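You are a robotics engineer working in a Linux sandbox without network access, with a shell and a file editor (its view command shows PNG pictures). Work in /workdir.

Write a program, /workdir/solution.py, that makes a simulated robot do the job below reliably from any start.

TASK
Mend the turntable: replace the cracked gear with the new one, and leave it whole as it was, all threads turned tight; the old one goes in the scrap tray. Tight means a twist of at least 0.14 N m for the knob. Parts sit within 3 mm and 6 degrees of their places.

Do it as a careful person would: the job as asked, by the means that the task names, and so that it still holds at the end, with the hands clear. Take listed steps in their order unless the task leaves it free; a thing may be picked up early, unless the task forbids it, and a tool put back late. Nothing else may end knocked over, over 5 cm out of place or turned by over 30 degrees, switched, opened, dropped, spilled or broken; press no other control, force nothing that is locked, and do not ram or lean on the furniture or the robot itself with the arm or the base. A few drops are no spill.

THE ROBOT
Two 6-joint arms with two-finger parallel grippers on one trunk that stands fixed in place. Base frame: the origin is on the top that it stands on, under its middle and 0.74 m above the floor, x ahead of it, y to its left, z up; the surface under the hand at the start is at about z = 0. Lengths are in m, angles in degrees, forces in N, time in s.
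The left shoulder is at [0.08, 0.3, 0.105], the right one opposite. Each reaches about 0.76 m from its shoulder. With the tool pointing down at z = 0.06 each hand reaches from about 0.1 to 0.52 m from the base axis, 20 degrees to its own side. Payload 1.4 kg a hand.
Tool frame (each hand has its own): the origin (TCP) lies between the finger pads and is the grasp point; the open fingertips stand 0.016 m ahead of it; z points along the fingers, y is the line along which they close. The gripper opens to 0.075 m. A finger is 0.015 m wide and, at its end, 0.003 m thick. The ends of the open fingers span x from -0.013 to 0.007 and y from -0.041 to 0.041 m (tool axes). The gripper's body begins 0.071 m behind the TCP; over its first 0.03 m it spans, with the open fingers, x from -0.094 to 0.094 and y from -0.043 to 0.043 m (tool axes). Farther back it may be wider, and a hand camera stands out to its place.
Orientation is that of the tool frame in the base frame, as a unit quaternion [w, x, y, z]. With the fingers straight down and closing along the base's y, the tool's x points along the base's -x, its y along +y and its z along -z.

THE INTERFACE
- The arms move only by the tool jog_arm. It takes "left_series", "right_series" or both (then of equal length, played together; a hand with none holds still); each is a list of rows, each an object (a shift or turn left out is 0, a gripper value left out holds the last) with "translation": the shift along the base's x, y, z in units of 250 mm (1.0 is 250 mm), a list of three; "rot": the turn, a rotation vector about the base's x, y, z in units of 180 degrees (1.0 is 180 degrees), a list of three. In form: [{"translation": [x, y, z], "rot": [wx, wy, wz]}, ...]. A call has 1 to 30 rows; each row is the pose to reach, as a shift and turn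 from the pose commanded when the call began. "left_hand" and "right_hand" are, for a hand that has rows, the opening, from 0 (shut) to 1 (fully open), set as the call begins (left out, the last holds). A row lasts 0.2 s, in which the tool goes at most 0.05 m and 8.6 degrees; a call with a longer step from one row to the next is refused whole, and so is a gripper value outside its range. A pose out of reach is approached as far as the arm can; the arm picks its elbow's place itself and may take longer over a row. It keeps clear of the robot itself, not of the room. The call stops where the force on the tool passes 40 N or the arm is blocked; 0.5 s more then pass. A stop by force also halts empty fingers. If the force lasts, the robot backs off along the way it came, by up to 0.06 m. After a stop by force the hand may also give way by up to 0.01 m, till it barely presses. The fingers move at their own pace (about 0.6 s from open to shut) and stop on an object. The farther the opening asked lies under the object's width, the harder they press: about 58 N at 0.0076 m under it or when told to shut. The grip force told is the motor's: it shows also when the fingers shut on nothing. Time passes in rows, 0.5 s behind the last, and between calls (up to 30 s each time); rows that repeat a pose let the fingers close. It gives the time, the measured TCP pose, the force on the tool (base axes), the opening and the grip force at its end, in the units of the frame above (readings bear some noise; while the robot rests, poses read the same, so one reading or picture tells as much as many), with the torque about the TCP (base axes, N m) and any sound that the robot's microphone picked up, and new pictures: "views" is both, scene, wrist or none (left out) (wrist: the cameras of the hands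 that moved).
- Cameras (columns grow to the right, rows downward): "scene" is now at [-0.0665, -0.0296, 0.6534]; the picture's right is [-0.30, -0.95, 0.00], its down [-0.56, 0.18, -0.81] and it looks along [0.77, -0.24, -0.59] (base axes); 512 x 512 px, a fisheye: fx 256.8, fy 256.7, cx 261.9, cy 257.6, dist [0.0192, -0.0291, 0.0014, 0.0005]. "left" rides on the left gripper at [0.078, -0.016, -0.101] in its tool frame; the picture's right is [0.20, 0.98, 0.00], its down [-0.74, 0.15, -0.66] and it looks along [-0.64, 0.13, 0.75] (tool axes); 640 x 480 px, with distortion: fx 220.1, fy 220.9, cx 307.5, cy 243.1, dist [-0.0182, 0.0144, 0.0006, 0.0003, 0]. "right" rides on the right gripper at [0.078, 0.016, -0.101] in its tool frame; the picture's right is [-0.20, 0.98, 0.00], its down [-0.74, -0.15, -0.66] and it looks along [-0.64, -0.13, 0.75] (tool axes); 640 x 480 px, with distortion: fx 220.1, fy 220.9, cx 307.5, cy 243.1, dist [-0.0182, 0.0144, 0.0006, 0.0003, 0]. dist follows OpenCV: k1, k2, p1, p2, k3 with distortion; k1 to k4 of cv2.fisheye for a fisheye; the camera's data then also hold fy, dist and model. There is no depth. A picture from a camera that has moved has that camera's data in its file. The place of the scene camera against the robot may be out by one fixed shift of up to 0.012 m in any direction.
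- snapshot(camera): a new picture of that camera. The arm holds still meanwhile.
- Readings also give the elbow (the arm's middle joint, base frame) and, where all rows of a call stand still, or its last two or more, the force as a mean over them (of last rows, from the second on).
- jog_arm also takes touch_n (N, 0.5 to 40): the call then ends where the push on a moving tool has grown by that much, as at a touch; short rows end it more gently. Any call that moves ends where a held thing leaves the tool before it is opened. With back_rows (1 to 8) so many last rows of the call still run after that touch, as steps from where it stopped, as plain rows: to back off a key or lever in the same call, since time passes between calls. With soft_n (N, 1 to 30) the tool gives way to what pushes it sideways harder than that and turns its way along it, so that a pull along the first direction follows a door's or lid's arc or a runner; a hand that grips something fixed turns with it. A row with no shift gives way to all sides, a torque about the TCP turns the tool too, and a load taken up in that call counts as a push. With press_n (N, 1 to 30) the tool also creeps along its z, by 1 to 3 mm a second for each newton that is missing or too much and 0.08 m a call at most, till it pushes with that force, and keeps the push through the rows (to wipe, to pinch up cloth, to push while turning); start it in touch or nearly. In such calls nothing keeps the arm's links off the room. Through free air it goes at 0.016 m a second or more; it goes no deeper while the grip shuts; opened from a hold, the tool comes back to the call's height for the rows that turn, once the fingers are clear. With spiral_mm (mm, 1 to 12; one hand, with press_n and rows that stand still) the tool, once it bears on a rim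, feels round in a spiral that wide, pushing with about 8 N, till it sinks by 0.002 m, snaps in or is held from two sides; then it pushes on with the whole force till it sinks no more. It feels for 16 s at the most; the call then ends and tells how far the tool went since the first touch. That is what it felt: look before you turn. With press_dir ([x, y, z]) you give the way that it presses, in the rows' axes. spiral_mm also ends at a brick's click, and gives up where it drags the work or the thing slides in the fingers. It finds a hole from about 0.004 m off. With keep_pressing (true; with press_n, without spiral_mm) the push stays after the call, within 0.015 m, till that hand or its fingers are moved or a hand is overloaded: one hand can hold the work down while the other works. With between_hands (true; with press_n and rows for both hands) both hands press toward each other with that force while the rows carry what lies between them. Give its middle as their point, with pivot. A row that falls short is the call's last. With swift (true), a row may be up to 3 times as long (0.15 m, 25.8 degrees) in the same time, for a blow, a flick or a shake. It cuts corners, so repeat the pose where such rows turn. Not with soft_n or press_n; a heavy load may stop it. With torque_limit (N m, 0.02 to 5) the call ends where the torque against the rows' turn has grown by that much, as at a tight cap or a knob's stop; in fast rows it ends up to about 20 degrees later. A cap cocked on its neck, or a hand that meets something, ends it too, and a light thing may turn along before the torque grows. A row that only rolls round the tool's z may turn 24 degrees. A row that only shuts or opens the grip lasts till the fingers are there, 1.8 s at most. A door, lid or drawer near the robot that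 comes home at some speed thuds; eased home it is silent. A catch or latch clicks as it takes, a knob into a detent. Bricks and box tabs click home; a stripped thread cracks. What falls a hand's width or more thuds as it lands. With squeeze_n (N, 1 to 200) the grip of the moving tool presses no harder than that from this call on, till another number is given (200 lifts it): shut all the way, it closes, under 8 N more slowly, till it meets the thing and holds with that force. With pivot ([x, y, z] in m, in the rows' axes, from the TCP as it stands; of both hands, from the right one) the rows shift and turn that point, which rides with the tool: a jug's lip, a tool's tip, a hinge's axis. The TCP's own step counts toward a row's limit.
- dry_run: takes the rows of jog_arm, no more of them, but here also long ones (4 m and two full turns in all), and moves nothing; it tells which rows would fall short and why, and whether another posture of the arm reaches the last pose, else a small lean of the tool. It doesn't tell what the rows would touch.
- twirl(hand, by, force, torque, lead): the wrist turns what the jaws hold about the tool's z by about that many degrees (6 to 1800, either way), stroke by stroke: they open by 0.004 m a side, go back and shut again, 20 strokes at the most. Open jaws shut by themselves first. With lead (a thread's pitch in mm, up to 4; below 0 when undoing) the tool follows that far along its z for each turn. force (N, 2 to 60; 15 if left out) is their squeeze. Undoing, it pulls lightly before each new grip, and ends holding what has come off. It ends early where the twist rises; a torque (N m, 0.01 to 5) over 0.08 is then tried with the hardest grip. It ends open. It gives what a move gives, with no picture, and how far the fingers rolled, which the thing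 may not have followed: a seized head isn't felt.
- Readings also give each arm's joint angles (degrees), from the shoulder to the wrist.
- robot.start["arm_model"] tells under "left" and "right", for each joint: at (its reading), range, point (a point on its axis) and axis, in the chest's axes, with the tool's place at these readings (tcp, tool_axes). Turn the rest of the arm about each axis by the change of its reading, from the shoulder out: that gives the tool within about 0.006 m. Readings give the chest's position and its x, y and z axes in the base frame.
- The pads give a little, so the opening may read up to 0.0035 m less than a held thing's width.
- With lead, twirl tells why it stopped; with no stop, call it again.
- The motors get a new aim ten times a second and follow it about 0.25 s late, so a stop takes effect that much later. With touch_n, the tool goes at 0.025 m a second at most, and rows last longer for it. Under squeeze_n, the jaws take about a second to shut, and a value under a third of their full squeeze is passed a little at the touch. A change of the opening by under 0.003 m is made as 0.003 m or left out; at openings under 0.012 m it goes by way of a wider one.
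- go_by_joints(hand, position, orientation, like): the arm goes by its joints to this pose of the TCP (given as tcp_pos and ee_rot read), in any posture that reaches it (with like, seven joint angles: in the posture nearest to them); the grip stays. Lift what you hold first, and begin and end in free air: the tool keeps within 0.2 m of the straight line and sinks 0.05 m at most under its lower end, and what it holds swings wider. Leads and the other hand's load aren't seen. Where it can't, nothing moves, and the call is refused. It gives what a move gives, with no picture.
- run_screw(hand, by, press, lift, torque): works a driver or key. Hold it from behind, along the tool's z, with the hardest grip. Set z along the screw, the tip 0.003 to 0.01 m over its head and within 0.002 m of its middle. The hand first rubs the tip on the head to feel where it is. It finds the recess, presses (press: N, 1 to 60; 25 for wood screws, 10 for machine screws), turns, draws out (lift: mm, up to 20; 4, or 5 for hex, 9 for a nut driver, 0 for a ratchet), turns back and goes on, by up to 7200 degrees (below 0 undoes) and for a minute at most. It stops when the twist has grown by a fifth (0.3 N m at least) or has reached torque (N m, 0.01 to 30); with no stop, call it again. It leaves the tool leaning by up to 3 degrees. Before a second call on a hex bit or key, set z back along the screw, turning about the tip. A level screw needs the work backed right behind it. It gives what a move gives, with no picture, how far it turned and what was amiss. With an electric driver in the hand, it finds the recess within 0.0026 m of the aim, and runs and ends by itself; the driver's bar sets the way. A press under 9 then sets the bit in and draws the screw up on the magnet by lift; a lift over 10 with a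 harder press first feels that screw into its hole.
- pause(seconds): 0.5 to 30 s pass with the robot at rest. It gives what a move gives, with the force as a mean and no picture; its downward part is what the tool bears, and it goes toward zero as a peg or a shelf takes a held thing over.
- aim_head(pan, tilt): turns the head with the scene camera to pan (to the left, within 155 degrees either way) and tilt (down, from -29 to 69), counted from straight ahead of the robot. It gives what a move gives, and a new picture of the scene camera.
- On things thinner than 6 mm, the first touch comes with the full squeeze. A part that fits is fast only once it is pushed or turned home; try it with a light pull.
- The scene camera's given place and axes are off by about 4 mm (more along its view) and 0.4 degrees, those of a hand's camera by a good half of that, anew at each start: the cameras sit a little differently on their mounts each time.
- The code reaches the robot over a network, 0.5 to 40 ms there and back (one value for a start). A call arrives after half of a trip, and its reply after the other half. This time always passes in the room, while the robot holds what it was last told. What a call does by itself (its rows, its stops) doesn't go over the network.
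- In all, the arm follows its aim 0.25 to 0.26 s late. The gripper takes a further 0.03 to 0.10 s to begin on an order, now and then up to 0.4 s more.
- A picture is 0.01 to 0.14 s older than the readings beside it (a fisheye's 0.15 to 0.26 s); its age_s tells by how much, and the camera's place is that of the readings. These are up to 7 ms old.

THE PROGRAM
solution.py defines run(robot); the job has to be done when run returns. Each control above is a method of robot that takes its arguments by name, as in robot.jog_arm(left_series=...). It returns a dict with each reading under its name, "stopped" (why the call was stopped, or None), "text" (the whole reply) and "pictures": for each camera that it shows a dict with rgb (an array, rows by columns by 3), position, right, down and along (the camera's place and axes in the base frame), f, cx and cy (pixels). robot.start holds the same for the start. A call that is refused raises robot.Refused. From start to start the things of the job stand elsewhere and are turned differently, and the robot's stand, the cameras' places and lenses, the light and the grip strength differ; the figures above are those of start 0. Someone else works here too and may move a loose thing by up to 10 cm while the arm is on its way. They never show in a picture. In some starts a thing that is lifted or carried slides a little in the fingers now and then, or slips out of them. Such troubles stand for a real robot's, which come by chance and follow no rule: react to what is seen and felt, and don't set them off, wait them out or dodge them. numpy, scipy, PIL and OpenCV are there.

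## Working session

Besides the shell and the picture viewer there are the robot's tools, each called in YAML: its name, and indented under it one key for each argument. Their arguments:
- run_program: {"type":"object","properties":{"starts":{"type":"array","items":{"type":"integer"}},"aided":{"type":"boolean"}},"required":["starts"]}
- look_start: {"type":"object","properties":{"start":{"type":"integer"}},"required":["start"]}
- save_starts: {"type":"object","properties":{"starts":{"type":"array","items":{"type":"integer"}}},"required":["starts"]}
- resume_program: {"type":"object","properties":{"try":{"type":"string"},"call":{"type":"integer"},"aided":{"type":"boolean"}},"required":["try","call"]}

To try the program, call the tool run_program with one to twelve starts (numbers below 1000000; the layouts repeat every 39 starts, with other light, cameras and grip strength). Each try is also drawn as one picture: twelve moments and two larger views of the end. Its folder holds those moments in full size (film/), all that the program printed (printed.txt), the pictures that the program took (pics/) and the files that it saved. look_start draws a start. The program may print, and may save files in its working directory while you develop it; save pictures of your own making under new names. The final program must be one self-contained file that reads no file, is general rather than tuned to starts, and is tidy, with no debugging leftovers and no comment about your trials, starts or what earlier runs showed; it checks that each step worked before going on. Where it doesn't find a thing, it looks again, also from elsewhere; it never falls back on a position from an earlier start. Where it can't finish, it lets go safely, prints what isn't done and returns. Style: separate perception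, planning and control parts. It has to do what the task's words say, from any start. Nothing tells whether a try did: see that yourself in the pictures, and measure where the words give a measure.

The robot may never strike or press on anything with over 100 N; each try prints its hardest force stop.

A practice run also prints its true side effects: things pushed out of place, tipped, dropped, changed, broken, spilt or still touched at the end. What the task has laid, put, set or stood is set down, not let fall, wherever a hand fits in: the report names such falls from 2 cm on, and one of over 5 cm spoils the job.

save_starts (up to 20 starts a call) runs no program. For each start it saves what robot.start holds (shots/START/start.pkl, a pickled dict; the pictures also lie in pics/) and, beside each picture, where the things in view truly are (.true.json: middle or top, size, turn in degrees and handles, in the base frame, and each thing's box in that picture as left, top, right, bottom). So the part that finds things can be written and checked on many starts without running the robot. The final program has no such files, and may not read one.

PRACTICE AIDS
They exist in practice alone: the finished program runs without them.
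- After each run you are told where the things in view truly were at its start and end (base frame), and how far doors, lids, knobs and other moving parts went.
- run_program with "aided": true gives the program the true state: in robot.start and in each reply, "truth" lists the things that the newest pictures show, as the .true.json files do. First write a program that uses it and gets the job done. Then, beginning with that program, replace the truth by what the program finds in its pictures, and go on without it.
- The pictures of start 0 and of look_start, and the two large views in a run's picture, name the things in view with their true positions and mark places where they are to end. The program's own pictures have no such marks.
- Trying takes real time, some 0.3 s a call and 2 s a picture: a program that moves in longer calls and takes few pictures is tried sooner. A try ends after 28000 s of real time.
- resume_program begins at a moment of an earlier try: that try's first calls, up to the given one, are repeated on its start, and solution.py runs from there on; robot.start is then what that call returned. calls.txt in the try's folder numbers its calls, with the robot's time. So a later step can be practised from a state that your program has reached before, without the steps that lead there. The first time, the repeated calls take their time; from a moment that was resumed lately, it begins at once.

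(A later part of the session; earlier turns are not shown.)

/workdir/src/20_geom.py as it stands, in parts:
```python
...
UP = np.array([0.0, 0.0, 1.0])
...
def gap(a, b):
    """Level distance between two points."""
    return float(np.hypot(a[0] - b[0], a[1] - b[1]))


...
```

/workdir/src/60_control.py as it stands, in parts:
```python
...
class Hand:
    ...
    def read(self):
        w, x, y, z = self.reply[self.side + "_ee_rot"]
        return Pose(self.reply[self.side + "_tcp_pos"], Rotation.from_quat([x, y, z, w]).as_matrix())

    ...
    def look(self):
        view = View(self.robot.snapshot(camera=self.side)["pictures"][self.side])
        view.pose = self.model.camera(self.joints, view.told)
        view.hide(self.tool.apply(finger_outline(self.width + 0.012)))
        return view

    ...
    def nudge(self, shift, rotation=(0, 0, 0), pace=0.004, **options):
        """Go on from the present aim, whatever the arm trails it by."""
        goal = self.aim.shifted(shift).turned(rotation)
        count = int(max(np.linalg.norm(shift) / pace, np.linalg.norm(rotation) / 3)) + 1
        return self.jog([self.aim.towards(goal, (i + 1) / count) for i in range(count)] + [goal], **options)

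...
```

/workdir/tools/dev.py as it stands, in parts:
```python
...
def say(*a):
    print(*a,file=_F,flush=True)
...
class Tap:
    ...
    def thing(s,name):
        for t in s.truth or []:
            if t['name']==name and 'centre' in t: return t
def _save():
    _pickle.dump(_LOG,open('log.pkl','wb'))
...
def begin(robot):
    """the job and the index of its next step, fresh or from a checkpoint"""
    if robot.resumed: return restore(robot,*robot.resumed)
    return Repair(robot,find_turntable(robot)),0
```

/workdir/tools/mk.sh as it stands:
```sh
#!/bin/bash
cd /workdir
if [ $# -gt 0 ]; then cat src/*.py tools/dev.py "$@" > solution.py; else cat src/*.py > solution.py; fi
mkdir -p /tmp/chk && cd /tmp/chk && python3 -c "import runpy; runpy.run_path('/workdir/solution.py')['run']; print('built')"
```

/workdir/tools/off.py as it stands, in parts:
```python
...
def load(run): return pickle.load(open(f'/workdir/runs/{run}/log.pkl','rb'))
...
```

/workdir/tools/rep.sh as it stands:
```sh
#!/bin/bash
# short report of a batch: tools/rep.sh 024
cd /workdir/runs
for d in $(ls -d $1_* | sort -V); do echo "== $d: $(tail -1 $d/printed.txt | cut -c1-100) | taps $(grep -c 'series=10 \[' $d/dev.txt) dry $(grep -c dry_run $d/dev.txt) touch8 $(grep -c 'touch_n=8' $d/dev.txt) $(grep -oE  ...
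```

run_program:
  starts: [4,15,18,19,25,26,27,28,29,30,31,32]
  aided: true

```text
start 4: the program ran to its end; ended at 391 s after 273 calls; force stops 0; side effects: none; picture: runs/024_start4/film.png
truly, at the start (base frame, m): new gear middle [0.369, -0.099, 0.01], turned -174.0 degrees; marker platter middle [0.227, -0.1, 0.077], turned -90.0 degrees; knob middle [0.227, -0.1, 0.098], turned -90.0 degrees; scrap tray top [0.309, -0.319, 0.004], turned -71.0 degrees; scrap tray middle [0.309, -0.319, 0.014], turned -71.0 degrees; leaflet middle [0.537, -0.207, 0.133], turned -87.0 degrees; rubber pad middle [0.317, -0.535, 0.012], turned -75.0 degrees; gripper finger middle [0.327, -0.615, 0.043], turned -100.0 degrees; toothed rack middle [0.232, -0.576, 0.017], turned -85.0 degrees; pinion middle [0.167, -0.54, 0.009], turned 0.0 degrees; servo middle [0.165, -0.62, 0.025], turned -78.0 degrees
truly, at the end (base frame, m): idler wheel middle [0.227, -0.136, 0.047], turned -90.0 degrees; marker platter middle [0.227, -0.1, 0.077], turned -90.0 degrees; knob middle [0.227, -0.1, 0.098], turned 55.0 degrees; cracked gear middle [0.317, -0.324, 0.014], turned -132.0 degrees; scrap tray top [0.309, -0.319, 0.004], turned -71.0 degrees; scrap tray middle [0.309, -0.319, 0.014], turned -71.0 degrees; leaflet middle [0.537, -0.207, 0.133], turned -87.0 degrees; rubber pad middle [0.317, -0.535, 0.012], turned -75.0 degrees; toothed rack middle [0.232, -0.576, 0.017], turned -85.0 degrees; pinion middle [0.167, -0.54, 0.009], turned 0.0 degrees; gripper finger middle [0.327, -0.615, 0.043], turned -100.0 degrees; servo middle [0.165, -0.62, 0.025], turned -78.0 degrees
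The turntable is mended.

start 15: the program ran to its end; ended at 428 s after 301 calls; force stops 0; side effects: none; picture: runs/024_start15/film.png
truly, at the start (base frame, m): new gear middle [0.155, -0.115, 0.01], turned 45.0 degrees; marker platter middle [0.277, -0.1, 0.077], turned -90.0 degrees; knob middle [0.277, -0.1, 0.098], turned -90.0 degrees; scrap tray top [0.29, -0.312, 0.004], turned -60.0 degrees; scrap tray middle [0.29, -0.312, 0.014], turned -60.0 degrees; rubber pad middle [0.367, -0.535, 0.012], turned -75.0 degrees; leaflet middle [0.556, -0.051, 0.133], turned -87.0 degrees; toothed rack middle [0.282, -0.576, 0.017], turned -85.0 degrees; pinion middle [0.217, -0.54, 0.009], turned 0.0 degrees; gripper finger middle [0.377, -0.615, 0.043], turned -100.0 degrees; servo middle [0.215, -0.62, 0.025], turned -78.0 degrees
truly, at the end (base frame, m): idler wheel middle [0.277, -0.136, 0.047], turned -90.0 degrees; marker platter middle [0.277, -0.1, 0.077], turned -90.0 degrees; knob middle [0.277, -0.1, 0.098], turned -67.0 degrees; cracked gear middle [0.295, -0.311, 0.014], turned -136.0 degrees; scrap tray top [0.29, -0.312, 0.004], turned -60.0 degrees; scrap tray middle [0.29, -0.312, 0.014], turned -60.0 degrees; rubber pad middle [0.367, -0.535, 0.012], turned -75.0 degrees; pinion middle [0.217, -0.54, 0.009], turned 0.0 degrees; toothed rack middle [0.282, -0.576, 0.017], turned -85.0 degrees; gripper finger middle [0.377, -0.615, 0.043], turned -100.0 degrees; servo middle [0.215, -0.62, 0.025], turned -78.0 degrees; leaflet middle [0.556, -0.051, 0.133], turned -87.0 degrees
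The turntable is mended.

start 18: the program ran to its end; ended at 395 s after 282 calls; force stops 1, the hardest at 55 N; side effects: none; picture: runs/024_start18/film.png
truly, at the start (base frame, m): new gear middle [0.088, -0.141, 0.01], turned -91.0 degrees; marker platter middle [0.227, -0.1, 0.077], turned -90.0 degrees; knob middle [0.227, -0.1, 0.098], turned -90.0 degrees; scrap tray top [0.282, -0.262, 0.004], turned 24.0 degrees; leaflet middle [0.553, -0.227, 0.133], turned -87.0 degrees; scrap tray middle [0.282, -0.262, 0.014], turned 24.0 degrees; rubber pad middle [0.317, -0.535, 0.012], turned -75.0 degrees; gripper finger middle [0.327, -0.615, 0.043], turned -100.0 degrees; toothed rack middle [0.232, -0.576, 0.017], turned -85.0 degrees; pinion middle [0.167, -0.54, 0.009], turned 0.0 degrees; servo middle [0.165, -0.62, 0.025], turned -78.0 degrees
truly, at the end (base frame, m): idler wheel middle [0.227, -0.136, 0.047], turned -90.0 degrees; marker platter middle [0.227, -0.1, 0.077], turned -90.0 degrees; knob middle [0.227, -0.1, 0.098], turned 44.0 degrees; cracked gear middle [0.287, -0.263, 0.014], turned -141.0 degrees; scrap tray top [0.282, -0.262, 0.004], turned 24.0 degrees; scrap tray middle [0.282, -0.262, 0.014], turned 24.0 degrees; leaflet middle [0.553, -0.227, 0.133], turned -87.0 degrees; rubber pad middle [0.317, -0.535, 0.012], turned -75.0 degrees; toothed rack middle [0.232, -0.576, 0.017], turned -85.0 degrees; pinion middle [0.167, -0.54, 0.009], turned 0.0 degrees; gripper finger middle [0.327, -0.615, 0.043], turned -100.0 degrees; servo middle [0.165, -0.62, 0.025], turned -78.0 degrees
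Trouble at 'put the cracked gear in the scrap tray': the arm was stopped on its way.
The turntable is mended.

start 19: the program ran to its end; ended at 377 s after 277 calls; force stops 0; side effects: none; picture: runs/024_start19/film.png
truly, at the start (base frame, m): new gear middle [0.215, -0.222, 0.01], turned -149.0 degrees; marker platter middle [0.277, -0.1, 0.077], turned -90.0 degrees; knob middle [0.277, -0.1, 0.098], turned -90.0 degrees; scrap tray top [0.369, -0.283, 0.004], turned -88.0 degrees; scrap tray middle [0.369, -0.283, 0.014], turned -88.0 degrees; rubber pad middle [0.367, -0.535, 0.012], turned -75.0 degrees; toothed rack middle [0.282, -0.576, 0.017], turned -85.0 degrees; leaflet middle [0.562, -0.015, 0.133], turned -97.0 degrees; pinion middle [0.217, -0.54, 0.009], turned 0.0 degrees; gripper finger middle [0.377, -0.615, 0.043], turned -100.0 degrees; servo middle [0.215, -0.62, 0.025], turned -78.0 degrees
truly, at the end (base frame, m): idler wheel middle [0.277, -0.136, 0.047], turned -89.0 degrees; marker platter middle [0.277, -0.1, 0.077], turned -90.0 degrees; knob middle [0.277, -0.1, 0.098], turned 54.0 degrees; cracked gear middle [0.369, -0.286, 0.014], turned -160.0 degrees; scrap tray top [0.369, -0.283, 0.004], turned -88.0 degrees; scrap tray middle [0.369, -0.283, 0.014], turned -88.0 degrees; rubber pad middle [0.367, -0.535, 0.012], turned -75.0 degrees; pinion middle [0.217, -0.54, 0.009], turned 0.0 degrees; toothed rack middle [0.282, -0.576, 0.017], turned -85.0 degrees; gripper finger middle [0.377, -0.615, 0.043], turned -100.0 degrees; leaflet middle [0.562, -0.015, 0.133], turned -97.0 degrees; servo middle [0.215, -0.62, 0.025], turned -78.0 degrees
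The turntable is mended.

start 25: the program ran to its end; ended at 393 s after 276 calls; force stops 0; side effects: none; picture: runs/024_start25/film.png
truly, at the start (base frame, m): new gear middle [0.356, -0.398, 0.01], turned 77.0 degrees; marker platter middle [0.267, -0.158, 0.077], turned -45.0 degrees; knob middle [0.267, -0.158, 0.098], turned -45.0 degrees; scrap tray top [0.478, -0.338, 0.004], turned -4.0 degrees; scrap tray middle [0.478, -0.338, 0.014], turned -4.0 degrees; leaflet middle [0.479, -0.021, 0.133], turned -47.0 degrees; pinion middle [0.535, -0.511, 0.009], turned 45.0 degrees; rubber pad middle [0.638, -0.402, 0.012], turned -30.0 degrees; servo middle [0.591, -0.569, 0.025], turned -33.0 degrees
truly, at the end (base frame, m): marker platter middle [0.266, -0.157, 0.077], turned -45.0 degrees; knob middle [0.267, -0.158, 0.098], turned 104.0 degrees; cracked gear middle [0.474, -0.337, 0.014], turned -83.0 degrees; scrap tray top [0.478, -0.338, 0.004], turned -4.0 degrees; scrap tray middle [0.478, -0.338, 0.014], turned -4.0 degrees; leaflet middle [0.479, -0.021, 0.133], turned -47.0 degrees; rubber pad middle [0.638, -0.402, 0.012], turned -30.0 degrees; servo middle [0.591, -0.569, 0.025], turned -33.0 degrees
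The turntable is mended.

start 26: the program ran to its end; ended at 379 s after 274 calls; force stops 0; side effects: none; picture: runs/024_start26/film.png
truly, at the start (base frame, m): new gear middle [0.307, -0.342, 0.01], turned -88.0 degrees; marker platter middle [0.267, -0.158, 0.077], turned -45.0 degrees; knob middle [0.267, -0.158, 0.098], turned -45.0 degrees; scrap tray top [0.456, -0.21, 0.004], turned -69.0 degrees; scrap tray middle [0.456, -0.21, 0.014], turned -69.0 degrees; pinion middle [0.535, -0.511, 0.009], turned 45.0 degrees; rubber pad middle [0.638, -0.402, 0.012], turned -30.0 degrees; leaflet middle [0.487, 0.064, 0.133], turned -48.0 degrees; servo middle [0.591, -0.569, 0.025], turned -33.0 degrees
truly, at the end (base frame, m): marker platter middle [0.266, -0.158, 0.077], turned -45.0 degrees; knob middle [0.267, -0.158, 0.098], turned 98.0 degrees; cracked gear middle [0.459, -0.209, 0.014], turned -66.0 degrees; scrap tray top [0.456, -0.21, 0.004], turned -69.0 degrees; scrap tray middle [0.456, -0.21, 0.014], turned -69.0 degrees; leaflet middle [0.487, 0.064, 0.133], turned -48.0 degrees; pinion middle [0.535, -0.511, 0.009], turned 45.0 degrees; rubber pad middle [0.638, -0.402, 0.012], turned -30.0 degrees; servo middle [0.591, -0.569, 0.025], turned -33.0 degrees
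The turntable is mended.

start 27: the program ran to its end; ended at 378 s after 281 calls; force stops 0; side effects: none; picture: runs/024_start27/film.png
truly, at the start (base frame, m): new gear middle [0.149, -0.195, 0.01], turned -15.0 degrees; marker platter middle [0.277, -0.1, 0.077], turned -90.0 degrees; knob middle [0.277, -0.1, 0.098], turned -90.0 degrees; scrap tray top [0.299, -0.307, 0.004], turned 7.0 degrees; scrap tray middle [0.299, -0.307, 0.014], turned 7.0 degrees; leaflet middle [0.548, -0.216, 0.133], turned -107.0 degrees; rubber pad middle [0.367, -0.535, 0.012], turned -75.0 degrees; toothed rack middle [0.282, -0.576, 0.017], turned -85.0 degrees; pinion middle [0.217, -0.54, 0.009], turned 0.0 degrees; gripper finger middle [0.377, -0.615, 0.043], turned -100.0 degrees; servo middle [0.215, -0.62, 0.025], turned -78.0 degrees
truly, at the end (base frame, m): idler wheel middle [0.277, -0.136, 0.047], turned -90.0 degrees; marker platter middle [0.277, -0.1, 0.077], turned -90.0 degrees; knob middle [0.277, -0.1, 0.098], turned 38.0 degrees; cracked gear middle [0.295, -0.309, 0.014], turned -135.0 degrees; scrap tray top [0.299, -0.307, 0.004], turned 7.0 degrees; scrap tray middle [0.299, -0.307, 0.014], turned 7.0 degrees; leaflet middle [0.548, -0.216, 0.133], turned -107.0 degrees; rubber pad middle [0.367, -0.535, 0.012], turned -75.0 degrees; pinion middle [0.217, -0.54, 0.009], turned 0.0 degrees; toothed rack middle [0.282, -0.576, 0.017], turned -85.0 degrees; gripper finger middle [0.377, -0.615, 0.043], turned -100.0 degrees; servo middle [0.215, -0.62, 0.025], turned -78.0 degrees
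The turntable is mended.

start 28: the program ran to its end; ended at 391 s after 279 calls; force stops 0; side effects: none; picture: runs/024_start28/film.png
truly, at the start (base frame, m): new gear middle [0.166, -0.176, 0.01], turned 152.0 degrees; marker platter middle [0.277, -0.1, 0.077], turned -90.0 degrees; knob middle [0.277, -0.1, 0.098], turned -90.0 degrees; scrap tray top [0.255, -0.298, 0.004], turned -90.0 degrees; scrap tray middle [0.255, -0.298, 0.014], turned -90.0 degrees; leaflet middle [0.597, -0.198, 0.133], turned -83.0 degrees; rubber pad middle [0.367, -0.535, 0.012], turned -75.0 degrees; toothed rack middle [0.282, -0.576, 0.017], turned -85.0 degrees; pinion middle [0.217, -0.54, 0.009], turned 0.0 degrees; gripper finger middle [0.377, -0.615, 0.043], turned -100.0 degrees; servo middle [0.215, -0.62, 0.025], turned -78.0 degrees
truly, at the end (base frame, m): idler wheel middle [0.277, -0.136, 0.047], turned -90.0 degrees; marker platter middle [0.277, -0.1, 0.077], turned -89.0 degrees; knob middle [0.277, -0.1, 0.098], turned 47.0 degrees; cracked gear middle [0.255, -0.301, 0.014], turned -133.0 degrees; scrap tray top [0.255, -0.298, 0.004], turned -90.0 degrees; scrap tray middle [0.255, -0.298, 0.014], turned -90.0 degrees; rubber pad middle [0.367, -0.535, 0.012], turned -75.0 degrees; pinion middle [0.217, -0.54, 0.009], turned 0.0 degrees; toothed rack middle [0.282, -0.576, 0.017], turned -85.0 degrees; leaflet middle [0.597, -0.198, 0.133], turned -83.0 degrees; gripper finger middle [0.377, -0.615, 0.043], turned -100.0 degrees; servo middle [0.215, -0.62, 0.025], turned -78.0 degrees
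The turntable is mended.

start 29: the program ran to its end; ended at 394 s after 279 calls; force stops 0; side effects: none; picture: runs/024_start29/film.png
truly, at the start (base frame, m): new gear middle [0.317, -0.344, 0.01], turned 146.0 degrees; marker platter middle [0.267, -0.158, 0.077], turned -45.0 degrees; knob middle [0.267, -0.158, 0.098], turned -45.0 degrees; scrap tray top [0.464, -0.318, 0.004], turned 10.0 degrees; scrap tray middle [0.464, -0.318, 0.014], turned 10.0 degrees; pinion middle [0.535, -0.511, 0.009], turned 45.0 degrees; rubber pad middle [0.638, -0.402, 0.012], turned -30.0 degrees; toothed rack middle [0.606, -0.491, 0.017], turned -40.0 degrees; leaflet middle [0.44, 0.034, 0.133], turned -55.0 degrees; servo middle [0.591, -0.569, 0.025], turned -33.0 degrees
truly, at the end (base frame, m): marker platter middle [0.266, -0.158, 0.077], turned -46.0 degrees; knob middle [0.267, -0.158, 0.098], turned 114.0 degrees; cracked gear middle [0.464, -0.319, 0.014], turned -85.0 degrees; scrap tray top [0.464, -0.318, 0.004], turned 10.0 degrees; scrap tray middle [0.464, -0.318, 0.014], turned 10.0 degrees; leaflet middle [0.44, 0.034, 0.133], turned -55.0 degrees; pinion middle [0.535, -0.511, 0.009], turned 45.0 degrees; toothed rack middle [0.606, -0.491, 0.017], turned -40.0 degrees; servo middle [0.591, -0.569, 0.025], turned -33.0 degrees
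The turntable is mended.

start 30: the program ran to its end; ended at 391 s after 274 calls; force stops 0; side effects: none; picture: runs/024_start30/film.png
truly, at the start (base frame, m): new gear middle [0.253, 0.204, 0.01], turned 25.0 degrees; marker platter middle [0.277, 0.4, 0.077], turned -90.0 degrees; knob middle [0.277, 0.4, 0.098], turned -90.0 degrees; scrap tray top [0.393, 0.166, 0.004], turned -111.0 degrees; slotted cover middle [0.392, -0.28, 0.004], turned -88.0 degrees; leaflet middle [0.596, -0.28, 0.133], turned -90.0 degrees; gripper finger middle [0.377, -0.115, 0.043], turned -100.0 degrees; toothed rack middle [0.302, -0.484, 0.017], turned 95.0 degrees; servo middle [0.215, -0.12, 0.025], turned -78.0 degrees; rubber pad middle [0.367, -0.035, 0.012], turned -75.0 degrees; toothed rack middle [0.282, -0.076, 0.017], turned -85.0 degrees; leaflet middle [0.493, 0.488, 0.133], turned -89.0 degrees; pinion middle [0.217, -0.04, 0.009], turned 0.0 degrees
truly, at the end (base frame, m): marker platter middle [0.277, 0.4, 0.077], turned -90.0 degrees; knob middle [0.277, 0.4, 0.098], turned 60.0 degrees; cracked gear middle [0.403, 0.167, 0.014], turned -150.0 degrees; scrap tray top [0.393, 0.166, 0.004], turned -111.0 degrees; slotted cover middle [0.392, -0.28, 0.004], turned -88.0 degrees; leaflet middle [0.596, -0.28, 0.133], turned -90.0 degrees; gripper finger middle [0.377, -0.115, 0.043], turned -100.0 degrees; scrap tray middle [0.393, 0.166, 0.014], turned -111.0 degrees; toothed rack middle [0.302, -0.484, 0.017], turned 95.0 degrees; leaflet middle [0.493, 0.488, 0.133], turned -89.0 degrees; servo middle [0.215, -0.12, 0.025], turned -78.0 degrees; rubber pad middle [0.367, -0.035, 0.012], turned -75.0 degrees; toothed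 rack middle [0.282, -0.076, 0.017], turned -85.0 degrees; pinion middle [0.217, -0.04, 0.009], turned 0.0 degrees
The turntable is mended.

start 31: the program ran to its end; ended at 398 s after 274 calls; force stops 0; side effects: none; picture: runs/024_start31/film.png
truly, at the start (base frame, m): new gear middle [0.149, -0.197, 0.01], turned -117.0 degrees; marker platter middle [0.196, -0.087, 0.077], turned -45.0 degrees; knob middle [0.196, -0.087, 0.098], turned -45.0 degrees; scrap tray top [0.264, -0.304, 0.004], turned 88.0 degrees; scrap tray middle [0.264, -0.304, 0.014], turned 88.0 degrees; leaflet middle [0.357, 0.035, 0.133], turned -44.0 degrees; pinion middle [0.465, -0.441, 0.009], turned 45.0 degrees; rubber pad middle [0.567, -0.331, 0.012], turned -30.0 degrees; toothed rack middle [0.536, -0.42, 0.017], turned -40.0 degrees; servo middle [0.52, -0.499, 0.025], turned -33.0 degrees; gripper finger middle [0.631, -0.38, 0.043], turned -55.0 degrees; slotted cover middle [0.758, -0.486, 0.004], turned -43.0 degrees
truly, at the end (base frame, m): idler wheel middle [0.221, -0.112, 0.047], turned -45.0 degrees; marker platter middle [0.196, -0.087, 0.077], turned -46.0 degrees; knob middle [0.196, -0.087, 0.098], turned 96.0 degrees; cracked gear middle [0.269, -0.302, 0.014], turned -177.0 degrees; scrap tray top [0.264, -0.304, 0.004], turned 88.0 degrees; scrap tray middle [0.264, -0.304, 0.014], turned 88.0 degrees; leaflet middle [0.357, 0.035, 0.133], turned -44.0 degrees; toothed rack middle [0.536, -0.42, 0.017], turned -40.0 degrees; rubber pad middle [0.567, -0.331, 0.012], turned -30.0 degrees; gripper finger middle [0.631, -0.38, 0.043], turned -55.0 degrees
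The turntable is mended.

start 32: the program ran to its end; ended at 378 s after 278 calls; force stops 0; side effects: none; picture: runs/024_start32/film.png
truly, at the start (base frame, m): new gear middle [0.141, 0.238, 0.01], turned 2.0 degrees; marker platter middle [0.277, 0.4, 0.077], turned -90.0 degrees; knob middle [0.277, 0.4, 0.098], turned -90.0 degrees; scrap tray top [0.329, 0.214, 0.004], turned -88.0 degrees; slotted cover middle [0.392, -0.28, 0.004], turned -88.0 degrees; leaflet middle [0.596, -0.28, 0.133], turned -90.0 degrees; gripper finger middle [0.377, -0.115, 0.043], turned -100.0 degrees; toothed rack middle [0.302, -0.484, 0.017], turned 95.0 degrees; servo middle [0.215, -0.12, 0.025], turned -78.0 degrees; rubber pad middle [0.367, -0.035, 0.012], turned -75.0 degrees; toothed rack middle [0.282, -0.076, 0.017], turned -85.0 degrees; leaflet middle [0.484, 0.512, 0.133], turned -90.0 degrees; pinion middle [0.217, -0.04, 0.009], turned 0.0 degrees; scrap tray middle [0.329, 0.214, 0.014], turned -88.0 degrees
truly, at the end (base frame, m): marker platter middle [0.277, 0.4, 0.077], turned -90.0 degrees; knob middle [0.277, 0.4, 0.098], turned -38.0 degrees; cracked gear middle [0.328, 0.213, 0.014], turned -149.0 degrees; scrap tray top [0.329, 0.214, 0.004], turned -88.0 degrees; slotted cover middle [0.392, -0.28, 0.004], turned -88.0 degrees; scrap tray middle [0.329, 0.214, 0.014], turned -88.0 degrees; leaflet middle [0.596, -0.28, 0.133], turned -90.0 degrees; gripper finger middle [0.377, -0.115, 0.043], turned -100.0 degrees; toothed rack middle [0.302, -0.484, 0.017], turned 95.0 degrees; leaflet middle [0.484, 0.512, 0.133], turned -90.0 degrees; servo middle [0.215, -0.12, 0.025], turned -78.0 degrees; rubber pad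 middle [0.367, -0.035, 0.012], turned -75.0 degrees; toothed rack middle [0.282, -0.076, 0.017], turned -85.0 degrees; pinion middle [0.217, -0.04, 0.009], turned 0.0 degrees
The turntable is mended.
```

```bash
cd /workdir && tools/rep.sh 024; grep -B16 -A8 -m1 SETBACK runs/024_start18/dev.txt | cut -c1-330
```

```text
== 024_start4: The turntable is mended. | taps 2 dry 10 touch8 1 
== 024_start15: The turntable is mended. | taps 2 dry 10 touch8 4 
== 024_start18: The turntable is mended. | taps 1 dry 12 touch8 1 
      1 >> SETBACK 145 the arm was stopped on its way
== 024_start19: The turntable is mended. | taps 0 dry 11 touch8 1 
== 024_start25: The turntable is mended. | taps 2 dry 11 touch8 1 
== 024_start26: The turntable is mended. | taps 2 dry 11 touch8 1 
== 024_start27: The turntable is mended. | taps 3 dry 15 touch8 1 
== 024_start28: The turntable is mended. | taps 2 dry 11 touch8 2 
== 024_start29: The turntable is mended. | taps 3 dry 11 touch8 1 
== 024_start30: The turntable is mended. | taps 3 dry 10 touch8 1 
== 024_start31: The turntable is mended. | taps 2 dry 10 touch8 1 
== 024_start32: The turntable is mended. | taps 2 dry 19 touch8 1 
> measure platter True [199.1 -433.9 0.3 | -96.6 -0.6 -0.8] ([0.218, -0.427, 0.011], 175.0, 0)
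> knob [343.4 -161.0 0.7 | 25.9 0.2 0.1] platt [199.1 -433.9 0.3 | -96.6 -0.6 -0.8] crack None new g [74.9 -143.6 -0.9 | 4.7 0.6 0.2] tray [270.1 -273.0 0.0 | 120.0 0.0 0.0] housing [216.5 -105.8 0.0 | 177.0 0.0 0.0]
>> STEP grip the cracked gear 136 179s
>> CHECKPOINT 136 4
  #137 180.4s series=1 hand=0.507 [217.6 -439.9 68.7 | -45.4 -4.2 2.5] F [-0.1, 2.3, -2.8] Mz 0.0 w 37.6 0.1
  #138 dry_run every row is in reach
  #139 184.5s series=15 [220.0 -88.4 127.8 | 48.9 -4.0 3.2] F [-3.7, -3.6, -3.0] Mz -0.05 w 37.6 0.1
> measure cracked gear True [215.5 -107.1 46.8 | 5.3 -0.1 -0.8] ([0.227, -0.1, 0.056], -90.0, 0)
  #141 186.1s series=4 [218.6 -90.5 95.1 | 48.8 -3.4 3.3] F [0.6, -0.1, 2.4] Mz -0.04 w 37.6 0.1
> measure cracked gear True [216.0 -107.0 46.4 | 5.3 -0.5 0.1] ([0.227, -0.1, 0.056], -90.0, 0)
  #143 188.0s series=6 [221.1 -90.0 77.9 | 49.6 -3.8 1.9] F [0.3, -0.8, 3.1] Mz -0.04 w 37.6 0.0
  #144 189.0s series=1 hand=0.0 [219.9 -88.8 77.6 | 49.8 -3.8 2.3] F [-1.3, -0.2, 3.8] Mz -0.04 w 20.5 56.5
> knob [343.4 -161.0 0.7 | 25.9 0.2 0.1] platt [199.1 -433.9 0.3 | -96.6 -0.6 -0.8] crack [216.0 -107.0 46.4 | 5.3 -0.5 0.1] new g [74.9 -143.6 -0.9 | 4.7 0.6 0.2] tray [270.1 -273.0 0.0 | 120.0 0.0 0.0] housing [216.5 -105.8 0.0 | 177.0 0.0 0.0]
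>> STEP put the cracked gear in the scrap tray 144 189s
>> CHECKPOINT 144 5
  #145 190.9s series=9 [222.0 -85.4 103.3 | 49.9 -3.3 2.4] F [4.2, 5.7, -1.8] Mz -0.03 w 7.7 57.2 stops so far: 1, the hardest at 55 N stopped in row 7: the force on the tool passed its limit at 55 N (the readings are from after the stop); the commanded pose is now the measured one
>> SETBACK 145 the arm was stopped on its way
  #146 191.9s series=1 hand=0.6 [222.3 -85.2 104.2 | 49.9 -3.6 2.4] F [2.4, 2.9, -0.4] Mz 0.03 w 44.7 0.2 stops so far: 1, the hardest at 55 N
  #147 193.1s series=3 [223.0 -85.4 126.7 | 49.8 -4.2 2.5] F [-0.3, 0.3, -4.1] Mz 0.01 w 44.7 0.1 stops so far: 1, the hardest at 55 N
>> STEP put the cracked gear in the scrap tray 147 193s
>> CHECKPOINT 147 5
  #148 194.1s series=1 hand=0.507 [222.7 -85.7 127.0 | 49.8 -4.1 2.4] F [-0.2, 0.6, -3.4] Mz 0.01 w 37.6 0.1 stops so far: 1, the hardest at 55 N
  #149 dry_run every row is in reach
  #150 195.4s series=2 [221.1 -86.2 143.2 | 50.1 -4.2 2.3] F [1.1, -0.1, -3.2] Mz 0.04 w 37.6 0.0 stops so far: 1, the hardest at 55 N
> measure cracked gear True [215.1 -106.6 57.2 | 12.0 0.4 -3.0] ([0.227, -0.1, 0.066], -97.0, 3)
```

```bash
cd /workdir && cat > tools/x7.py <<'EOF'
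def main(robot):
    job,first=begin(robot); h=job.hand; w=job.work
    for i in range(14):
        h.nudge(UP*0.004,pace=0.008)
        h.look(); t=robot.thing('cracked gear'); say('>',t and (t['centre'],t['yaw'],t['tilt']))
def run(robot):
    try: main(Tap(robot))
    finally: _save()
EOF
tools/mk.sh tools/x7.py; echo "024_start18 144" > resume.txt
```

```text
built
```

resume_program:
  try: "024_start18"
  call: 144
  aided: true

```text
start 18: the program ran to its end; ended at 203 s after 28 calls; force stops 0; side effects: turn gear worn is still touched; picture: runs/025_start18/film.png
truly, at the start (base frame, m): new gear middle [0.088, -0.141, 0.01], turned -91.0 degrees; marker platter middle [0.227, -0.1, 0.077], turned -90.0 degrees; knob middle [0.227, -0.1, 0.098], turned -90.0 degrees; scrap tray top [0.282, -0.262, 0.004], turned 24.0 degrees; leaflet middle [0.553, -0.227, 0.133], turned -87.0 degrees; scrap tray middle [0.282, -0.262, 0.014], turned 24.0 degrees; rubber pad middle [0.317, -0.535, 0.012], turned -75.0 degrees; gripper finger middle [0.327, -0.615, 0.043], turned -100.0 degrees; toothed rack middle [0.232, -0.576, 0.017], turned -85.0 degrees; pinion middle [0.167, -0.54, 0.009], turned 0.0 degrees; servo middle [0.165, -0.62, 0.025], turned -78.0 degrees
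truly, at the end (base frame, m): idler wheel middle [0.227, -0.136, 0.047], turned -90.0 degrees; new gear middle [0.088, -0.141, 0.01], turned -91.0 degrees; marker platter middle [0.218, -0.427, 0.011], turned 175.0 degrees; knob middle [0.358, -0.152, 0.011], turned -54.0 degrees; cracked gear middle [0.229, -0.099, 0.107], turned -95.0 degrees; scrap tray top [0.282, -0.262, 0.004], turned 24.0 degrees; scrap tray middle [0.282, -0.262, 0.014], turned 24.0 degrees; leaflet middle [0.553, -0.227, 0.133], turned -87.0 degrees
```

```bash
cd /workdir && cut -c1-150 runs/025_start18/dev.txt | paste - - | sed 's/series=2 //' | cut -c1-170
```

```text
  #145 189.9s [220.4 -88.6 80.2 | 49.6 -3.7 2.2] F [-4.5, -4.7, -2.3] Mz -0.07 w 20.5 56.9	> ([0.227, -0.1, 0.058], -91.0, 0)
  #147 190.9s [220.9 -89.1 83.8 | 49.6 -3.5 2.2] F [-3.0, -3.6, -3.0] Mz -0.01 w 20.5 57.0	> ([0.227, -0.1, 0.062], -91.0, 0)
  #149 191.9s [220.8 -89.1 86.7 | 49.6 -3.5 2.2] F [-1.3, -1.5, -3.3] Mz -0.05 w 20.5 56.9	> ([0.227, -0.1, 0.065], -91.0, 0)
  #151 192.9s [221.0 -88.9 90.2 | 49.6 -3.7 2.2] F [0.2, 0.8, -3.3] Mz -0.07 w 20.2 56.5	> ([0.227, -0.1, 0.067], -95.0, 0)
  #153 193.9s [220.8 -89.0 94.6 | 49.6 -3.6 2.3] F [0.4, 0.4, -3.5] Mz -0.05 w 20.0 56.7	> ([0.227, -0.1, 0.071], -95.0, 0)
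  #155 194.9s [220.9 -88.8 98.6 | 49.6 -3.6 2.1] F [-0.7, -0.1, -4.3] Mz -0.07 w 20.0 56.8	> ([0.227, -0.1, 0.075], -95.0, 0)
  #157 195.9s [221.0 -88.9 102.4 | 49.6 -3.6 2.1] F [-1.2, 0.1, -2.9] Mz -0.03 w 20.0 56.4	> ([0.227, -0.1, 0.079], -95.0, 0)
  #159 196.9s [221.0 -88.9 106.7 | 49.6 -3.5 2.2] F [-0.2, 0.9, -3.6] Mz -0.05 w 20.0 57.1	> ([0.227, -0.1, 0.083], -95.0, 0)
  #161 197.9s [220.9 -88.8 110.2 | 49.6 -3.5 2.2] F [-0.5, 1.5, -3.8] Mz -0.04 w 20.0 57.0	> ([0.227, -0.1, 0.087], -95.0, 0)
  #163 198.8s [221.0 -89.2 114.0 | 49.6 -3.5 2.2] F [-0.4, -0.7, -3.7] Mz -0.04 w 20.0 57.0	> ([0.227, -0.1, 0.091], -95.0, 0)
  #165 199.8s [220.9 -88.6 118.2 | 49.8 -3.5 2.2] F [0.0, 0.1, -2.6] Mz -0.07 w 20.0 57.4	> ([0.227, -0.1, 0.095], -95.0, 0)
  #167 200.8s [221.8 -88.3 122.5 | 49.8 -3.7 2.0] F [0.1, 1.1, -2.9] Mz -0.01 w 20.0 56.9	> ([0.229, -0.1, 0.099], -95.0, 0)
  #169 201.8s [222.1 -88.3 126.6 | 49.8 -3.7 2.0] F [-0.9, -2.6, -2.3] Mz -0.03 w 20.0 57.0	> ([0.229, -0.1, 0.103], -95.0, 0)
  #171 202.8s [222.5 -88.3 130.6 | 49.8 -3.8 1.9] F [0.0, 0.3, -2.5] Mz -0.04 w 20.0 56.8	> ([0.229, -0.099, 0.107], -95.0, 1)
```

```bash
cd /workdir && cat > tools/slides.py <<'EOF'
import re,sys,glob
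for f in sorted(sum((glob.glob(f'/workdir/runs/{b}_*/dev.txt') for b in sys.argv[1:]),[])):
    prev=None; step=''; out=[]
    for l in open(f):
        if l.startswith('>> STEP'): step=' '.join(l.split()[2:-2])
        m=re.search(r'#(\d+) .*\[(\S+) (\S+) (\S+) \|.* w ([\d.]+) ([\d.-]+)',l)
        if not m: continue
        w,g=float(m.group(5)),float(m.group(6))
        if prev and g>25 and prev[1]>25 and 'hand=' not in l and abs(w-prev[0])>0.25: out.append('#%s %s %.1f>%.1f z%s>%s'%(m.group(1),step[:22],prev[0],w,prev[2],m.group(4)))
        prev=(w,g,m.group(4))
    if out: print(f.split('/')[-2],*out[:5],sep='\n   ')
EOF
python3 tools/slides.py 019 020 021 023 024 | cut -c1-100 | paste -sd' ' | sed 's/ 02/\n02/g' | cut -c1-330
```

```text
020_start0    #131 put the platter aside 38.6>38.9 z44.0>27.8
020_start1    #273 turn the knob tight 28.1>28.5 z107.3>108.2
021_start10    #126 put the platter aside 38.5>38.0 z129.9>69.4
021_start11    #201 fit the new gear 20.5>20.2 z116.2>111.7
021_start12    #107 unscrew the knob 28.1>0.0 z115.9>117.0
021_start13    #46 unscrew the knob 28.2>27.9 z110.9>109.6    #48 unscrew the knob 27.9>28.2 z110.6>109.6    #95 unscrew the knob 28.2>27.9 z114.1>115.0    #96 unscrew the knob 27.9>28.2 z115.0>114.1    #224 turn the knob tight 28.2>27.9 z113.4>113.9
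021_start4    #95 unscrew the knob 27.8>28.1 z120.2>121.2
021_start5    #90 unscrew the knob 27.9>28.2 z118.0>118.8    #91 unscrew the knob 28.2>27.9 z118.8>118.3
021_start6    #166 fit the new gear 20.9>20.6 z26.2>68.6
023_start15    #58 unscrew the knob 28.3>28.0 z115.4>116.0    #59 unscrew the knob 28.0>28.3 z116.0>116.9    #60 unscrew the knob 28.3>28.0 z116.9>116.2    #94 unscrew the knob 28.0>28.3 z118.4>119.0
023_start16    #128 put the platter aside 38.4>37.7 z127.9>67.9
023_start18    #40 unscrew the knob 27.9>28.2 z118.0>115.8    #90 unscrew the knob 28.2>27.9 z120.8>120.4
023_start21    #107 unscrew the knob 28.2>0.0 z125.0>127.1    #325 turn the knob tight 28.2>27.8 z123.8>121.2
023_start22    #193 fit the platter 38.5>38.1 z126.6>92.7    #219 turn the knob tight 28.1>27.8 z118.6>114.1
023_start24    #223 fit the new gear 19.8>19.5 z73.0>143.5    #304 turn the knob tight 27.9>28.2 z118.0>113.4
023_start4    #40 unscrew the knob 27.8>28.1 z112.9>114.8
024_start15    #30 unscrew the knob 28.0>28.3 z112.1>113.5    #31 unscrew the knob 28.3>28.0 z113.5>114.3    #60 unscrew the knob 28.3>28.0 z115.5>116.2    #61 unscrew the knob 28.0>28.3 z116.2>117.0    #67 unscrew the knob 28.0>28.3 z116.6>117.3
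024_start18    #74 unscrew the knob 28.2>27.9 z120.6>119.7    #145 put the cracked gear i 20.5>7.7 z77.6>103.3
024_start19    #214 start the knob on its  28.1>28.4 z118.7>114.0    #215 start the knob on its  28.4>28.1 z114.0>114.5
024_start25    #50 unscrew the knob 28.2>27.8 z114.5>115.6
024_start28    #32 unscrew the knob 28.0>28.3 z107.9>108.7    #39 unscrew the knob 28.3>28.0 z108.6>107.7    #49 unscrew the knob 28.0>28.3 z113.0>108.8    #51 unscrew the knob 28.3>28.0 z109.6>108.8    #98 unscrew the knob 28.0>28.3 z118.0>113.8
024_start30    #131 put the platter aside 38.6>37.9 z124.1>66.7
024_start31    #30 unscrew the knob 27.9>28.2 z114.3>118.4    #50 unscrew the knob 28.2>27.9 z120.7>121.2    #93 unscrew the knob 28.2>27.9 z124.2>123.4    #242 turn the knob tight 27.9>28.2 z119.5>115.3
024_start4    #211 start the knob on its  28.1>27.8 z120.5>117.9    #217 turn the knob tight 28.1>27.8 z118.2>116.2    #253 turn the knob tight 27.8>28.1 z114.6>112.4
```

```bash
cd /workdir && cat > tools/moves.py <<'EOF'
exec(open('/workdir/tools/off.py').read())
for run in sorted(os.listdir('/workdir/runs')):
    if not run.startswith(tuple(sys.argv[1:])): continue
    L=load(run); steps=[(int(l.split()[-2]),' '.join(l.split()[2:-2])) for l in open(f'/workdir/runs/{run}/dev.txt') if l.startswith('>> STEP')]
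    last={}
    for i,(n,kw,r) in enumerate(L):
        for t in r.get('truth',[]) if r.get('pictures') else []:
            if 'centre' in t and t['name'] in('new gear','scrap tray','knob','marker platter','cracked gear'):
                c=np.array(t['centre']); p=last.get(t['name'])
                if p is not None and c[2]<0.02 and p[1][2]<0.02 and gap(c,p[1])>0.006:
                    st=lambda k:([s for j,s in steps if j<k] or ['-'])[-1]
                    print(run,t['name'],p[1][:2],c[:2],'between',p[0],st(p[0])[:20],'and',i,st(i)[:20])
                last[t['name']]=(i,c)
EOF
python3 tools/moves.py 019 020 021 023 024
```

```text
Traceback (most recent call last):
  File "/workdir/tools/moves.py", line 4, in <module>
    L=load(run); steps=[(int(l.split()[-2]),' '.join(l.split()[2:-2])) for l in open(f'/workdir/runs/{run}/dev.txt') if l.startswith('>> STEP')]
  File "<string>", line 7, in load
FileNotFoundError: [Errno 2] No such file or directory: '/workdir/runs/019_start0/log.pkl'
```

```bash
cd /workdir && python3 tools/moves.py 020 021 023 024
```

```text
021_start11 new gear [ 0.291 -0.388] [ 0.281 -0.481] between 160 put the cracked gear and 164 fit the new gear
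023_start19 marker platter [0.145 0.066] [0.208 0.111] between 177 fit the new gear and 181 fit the platter
```

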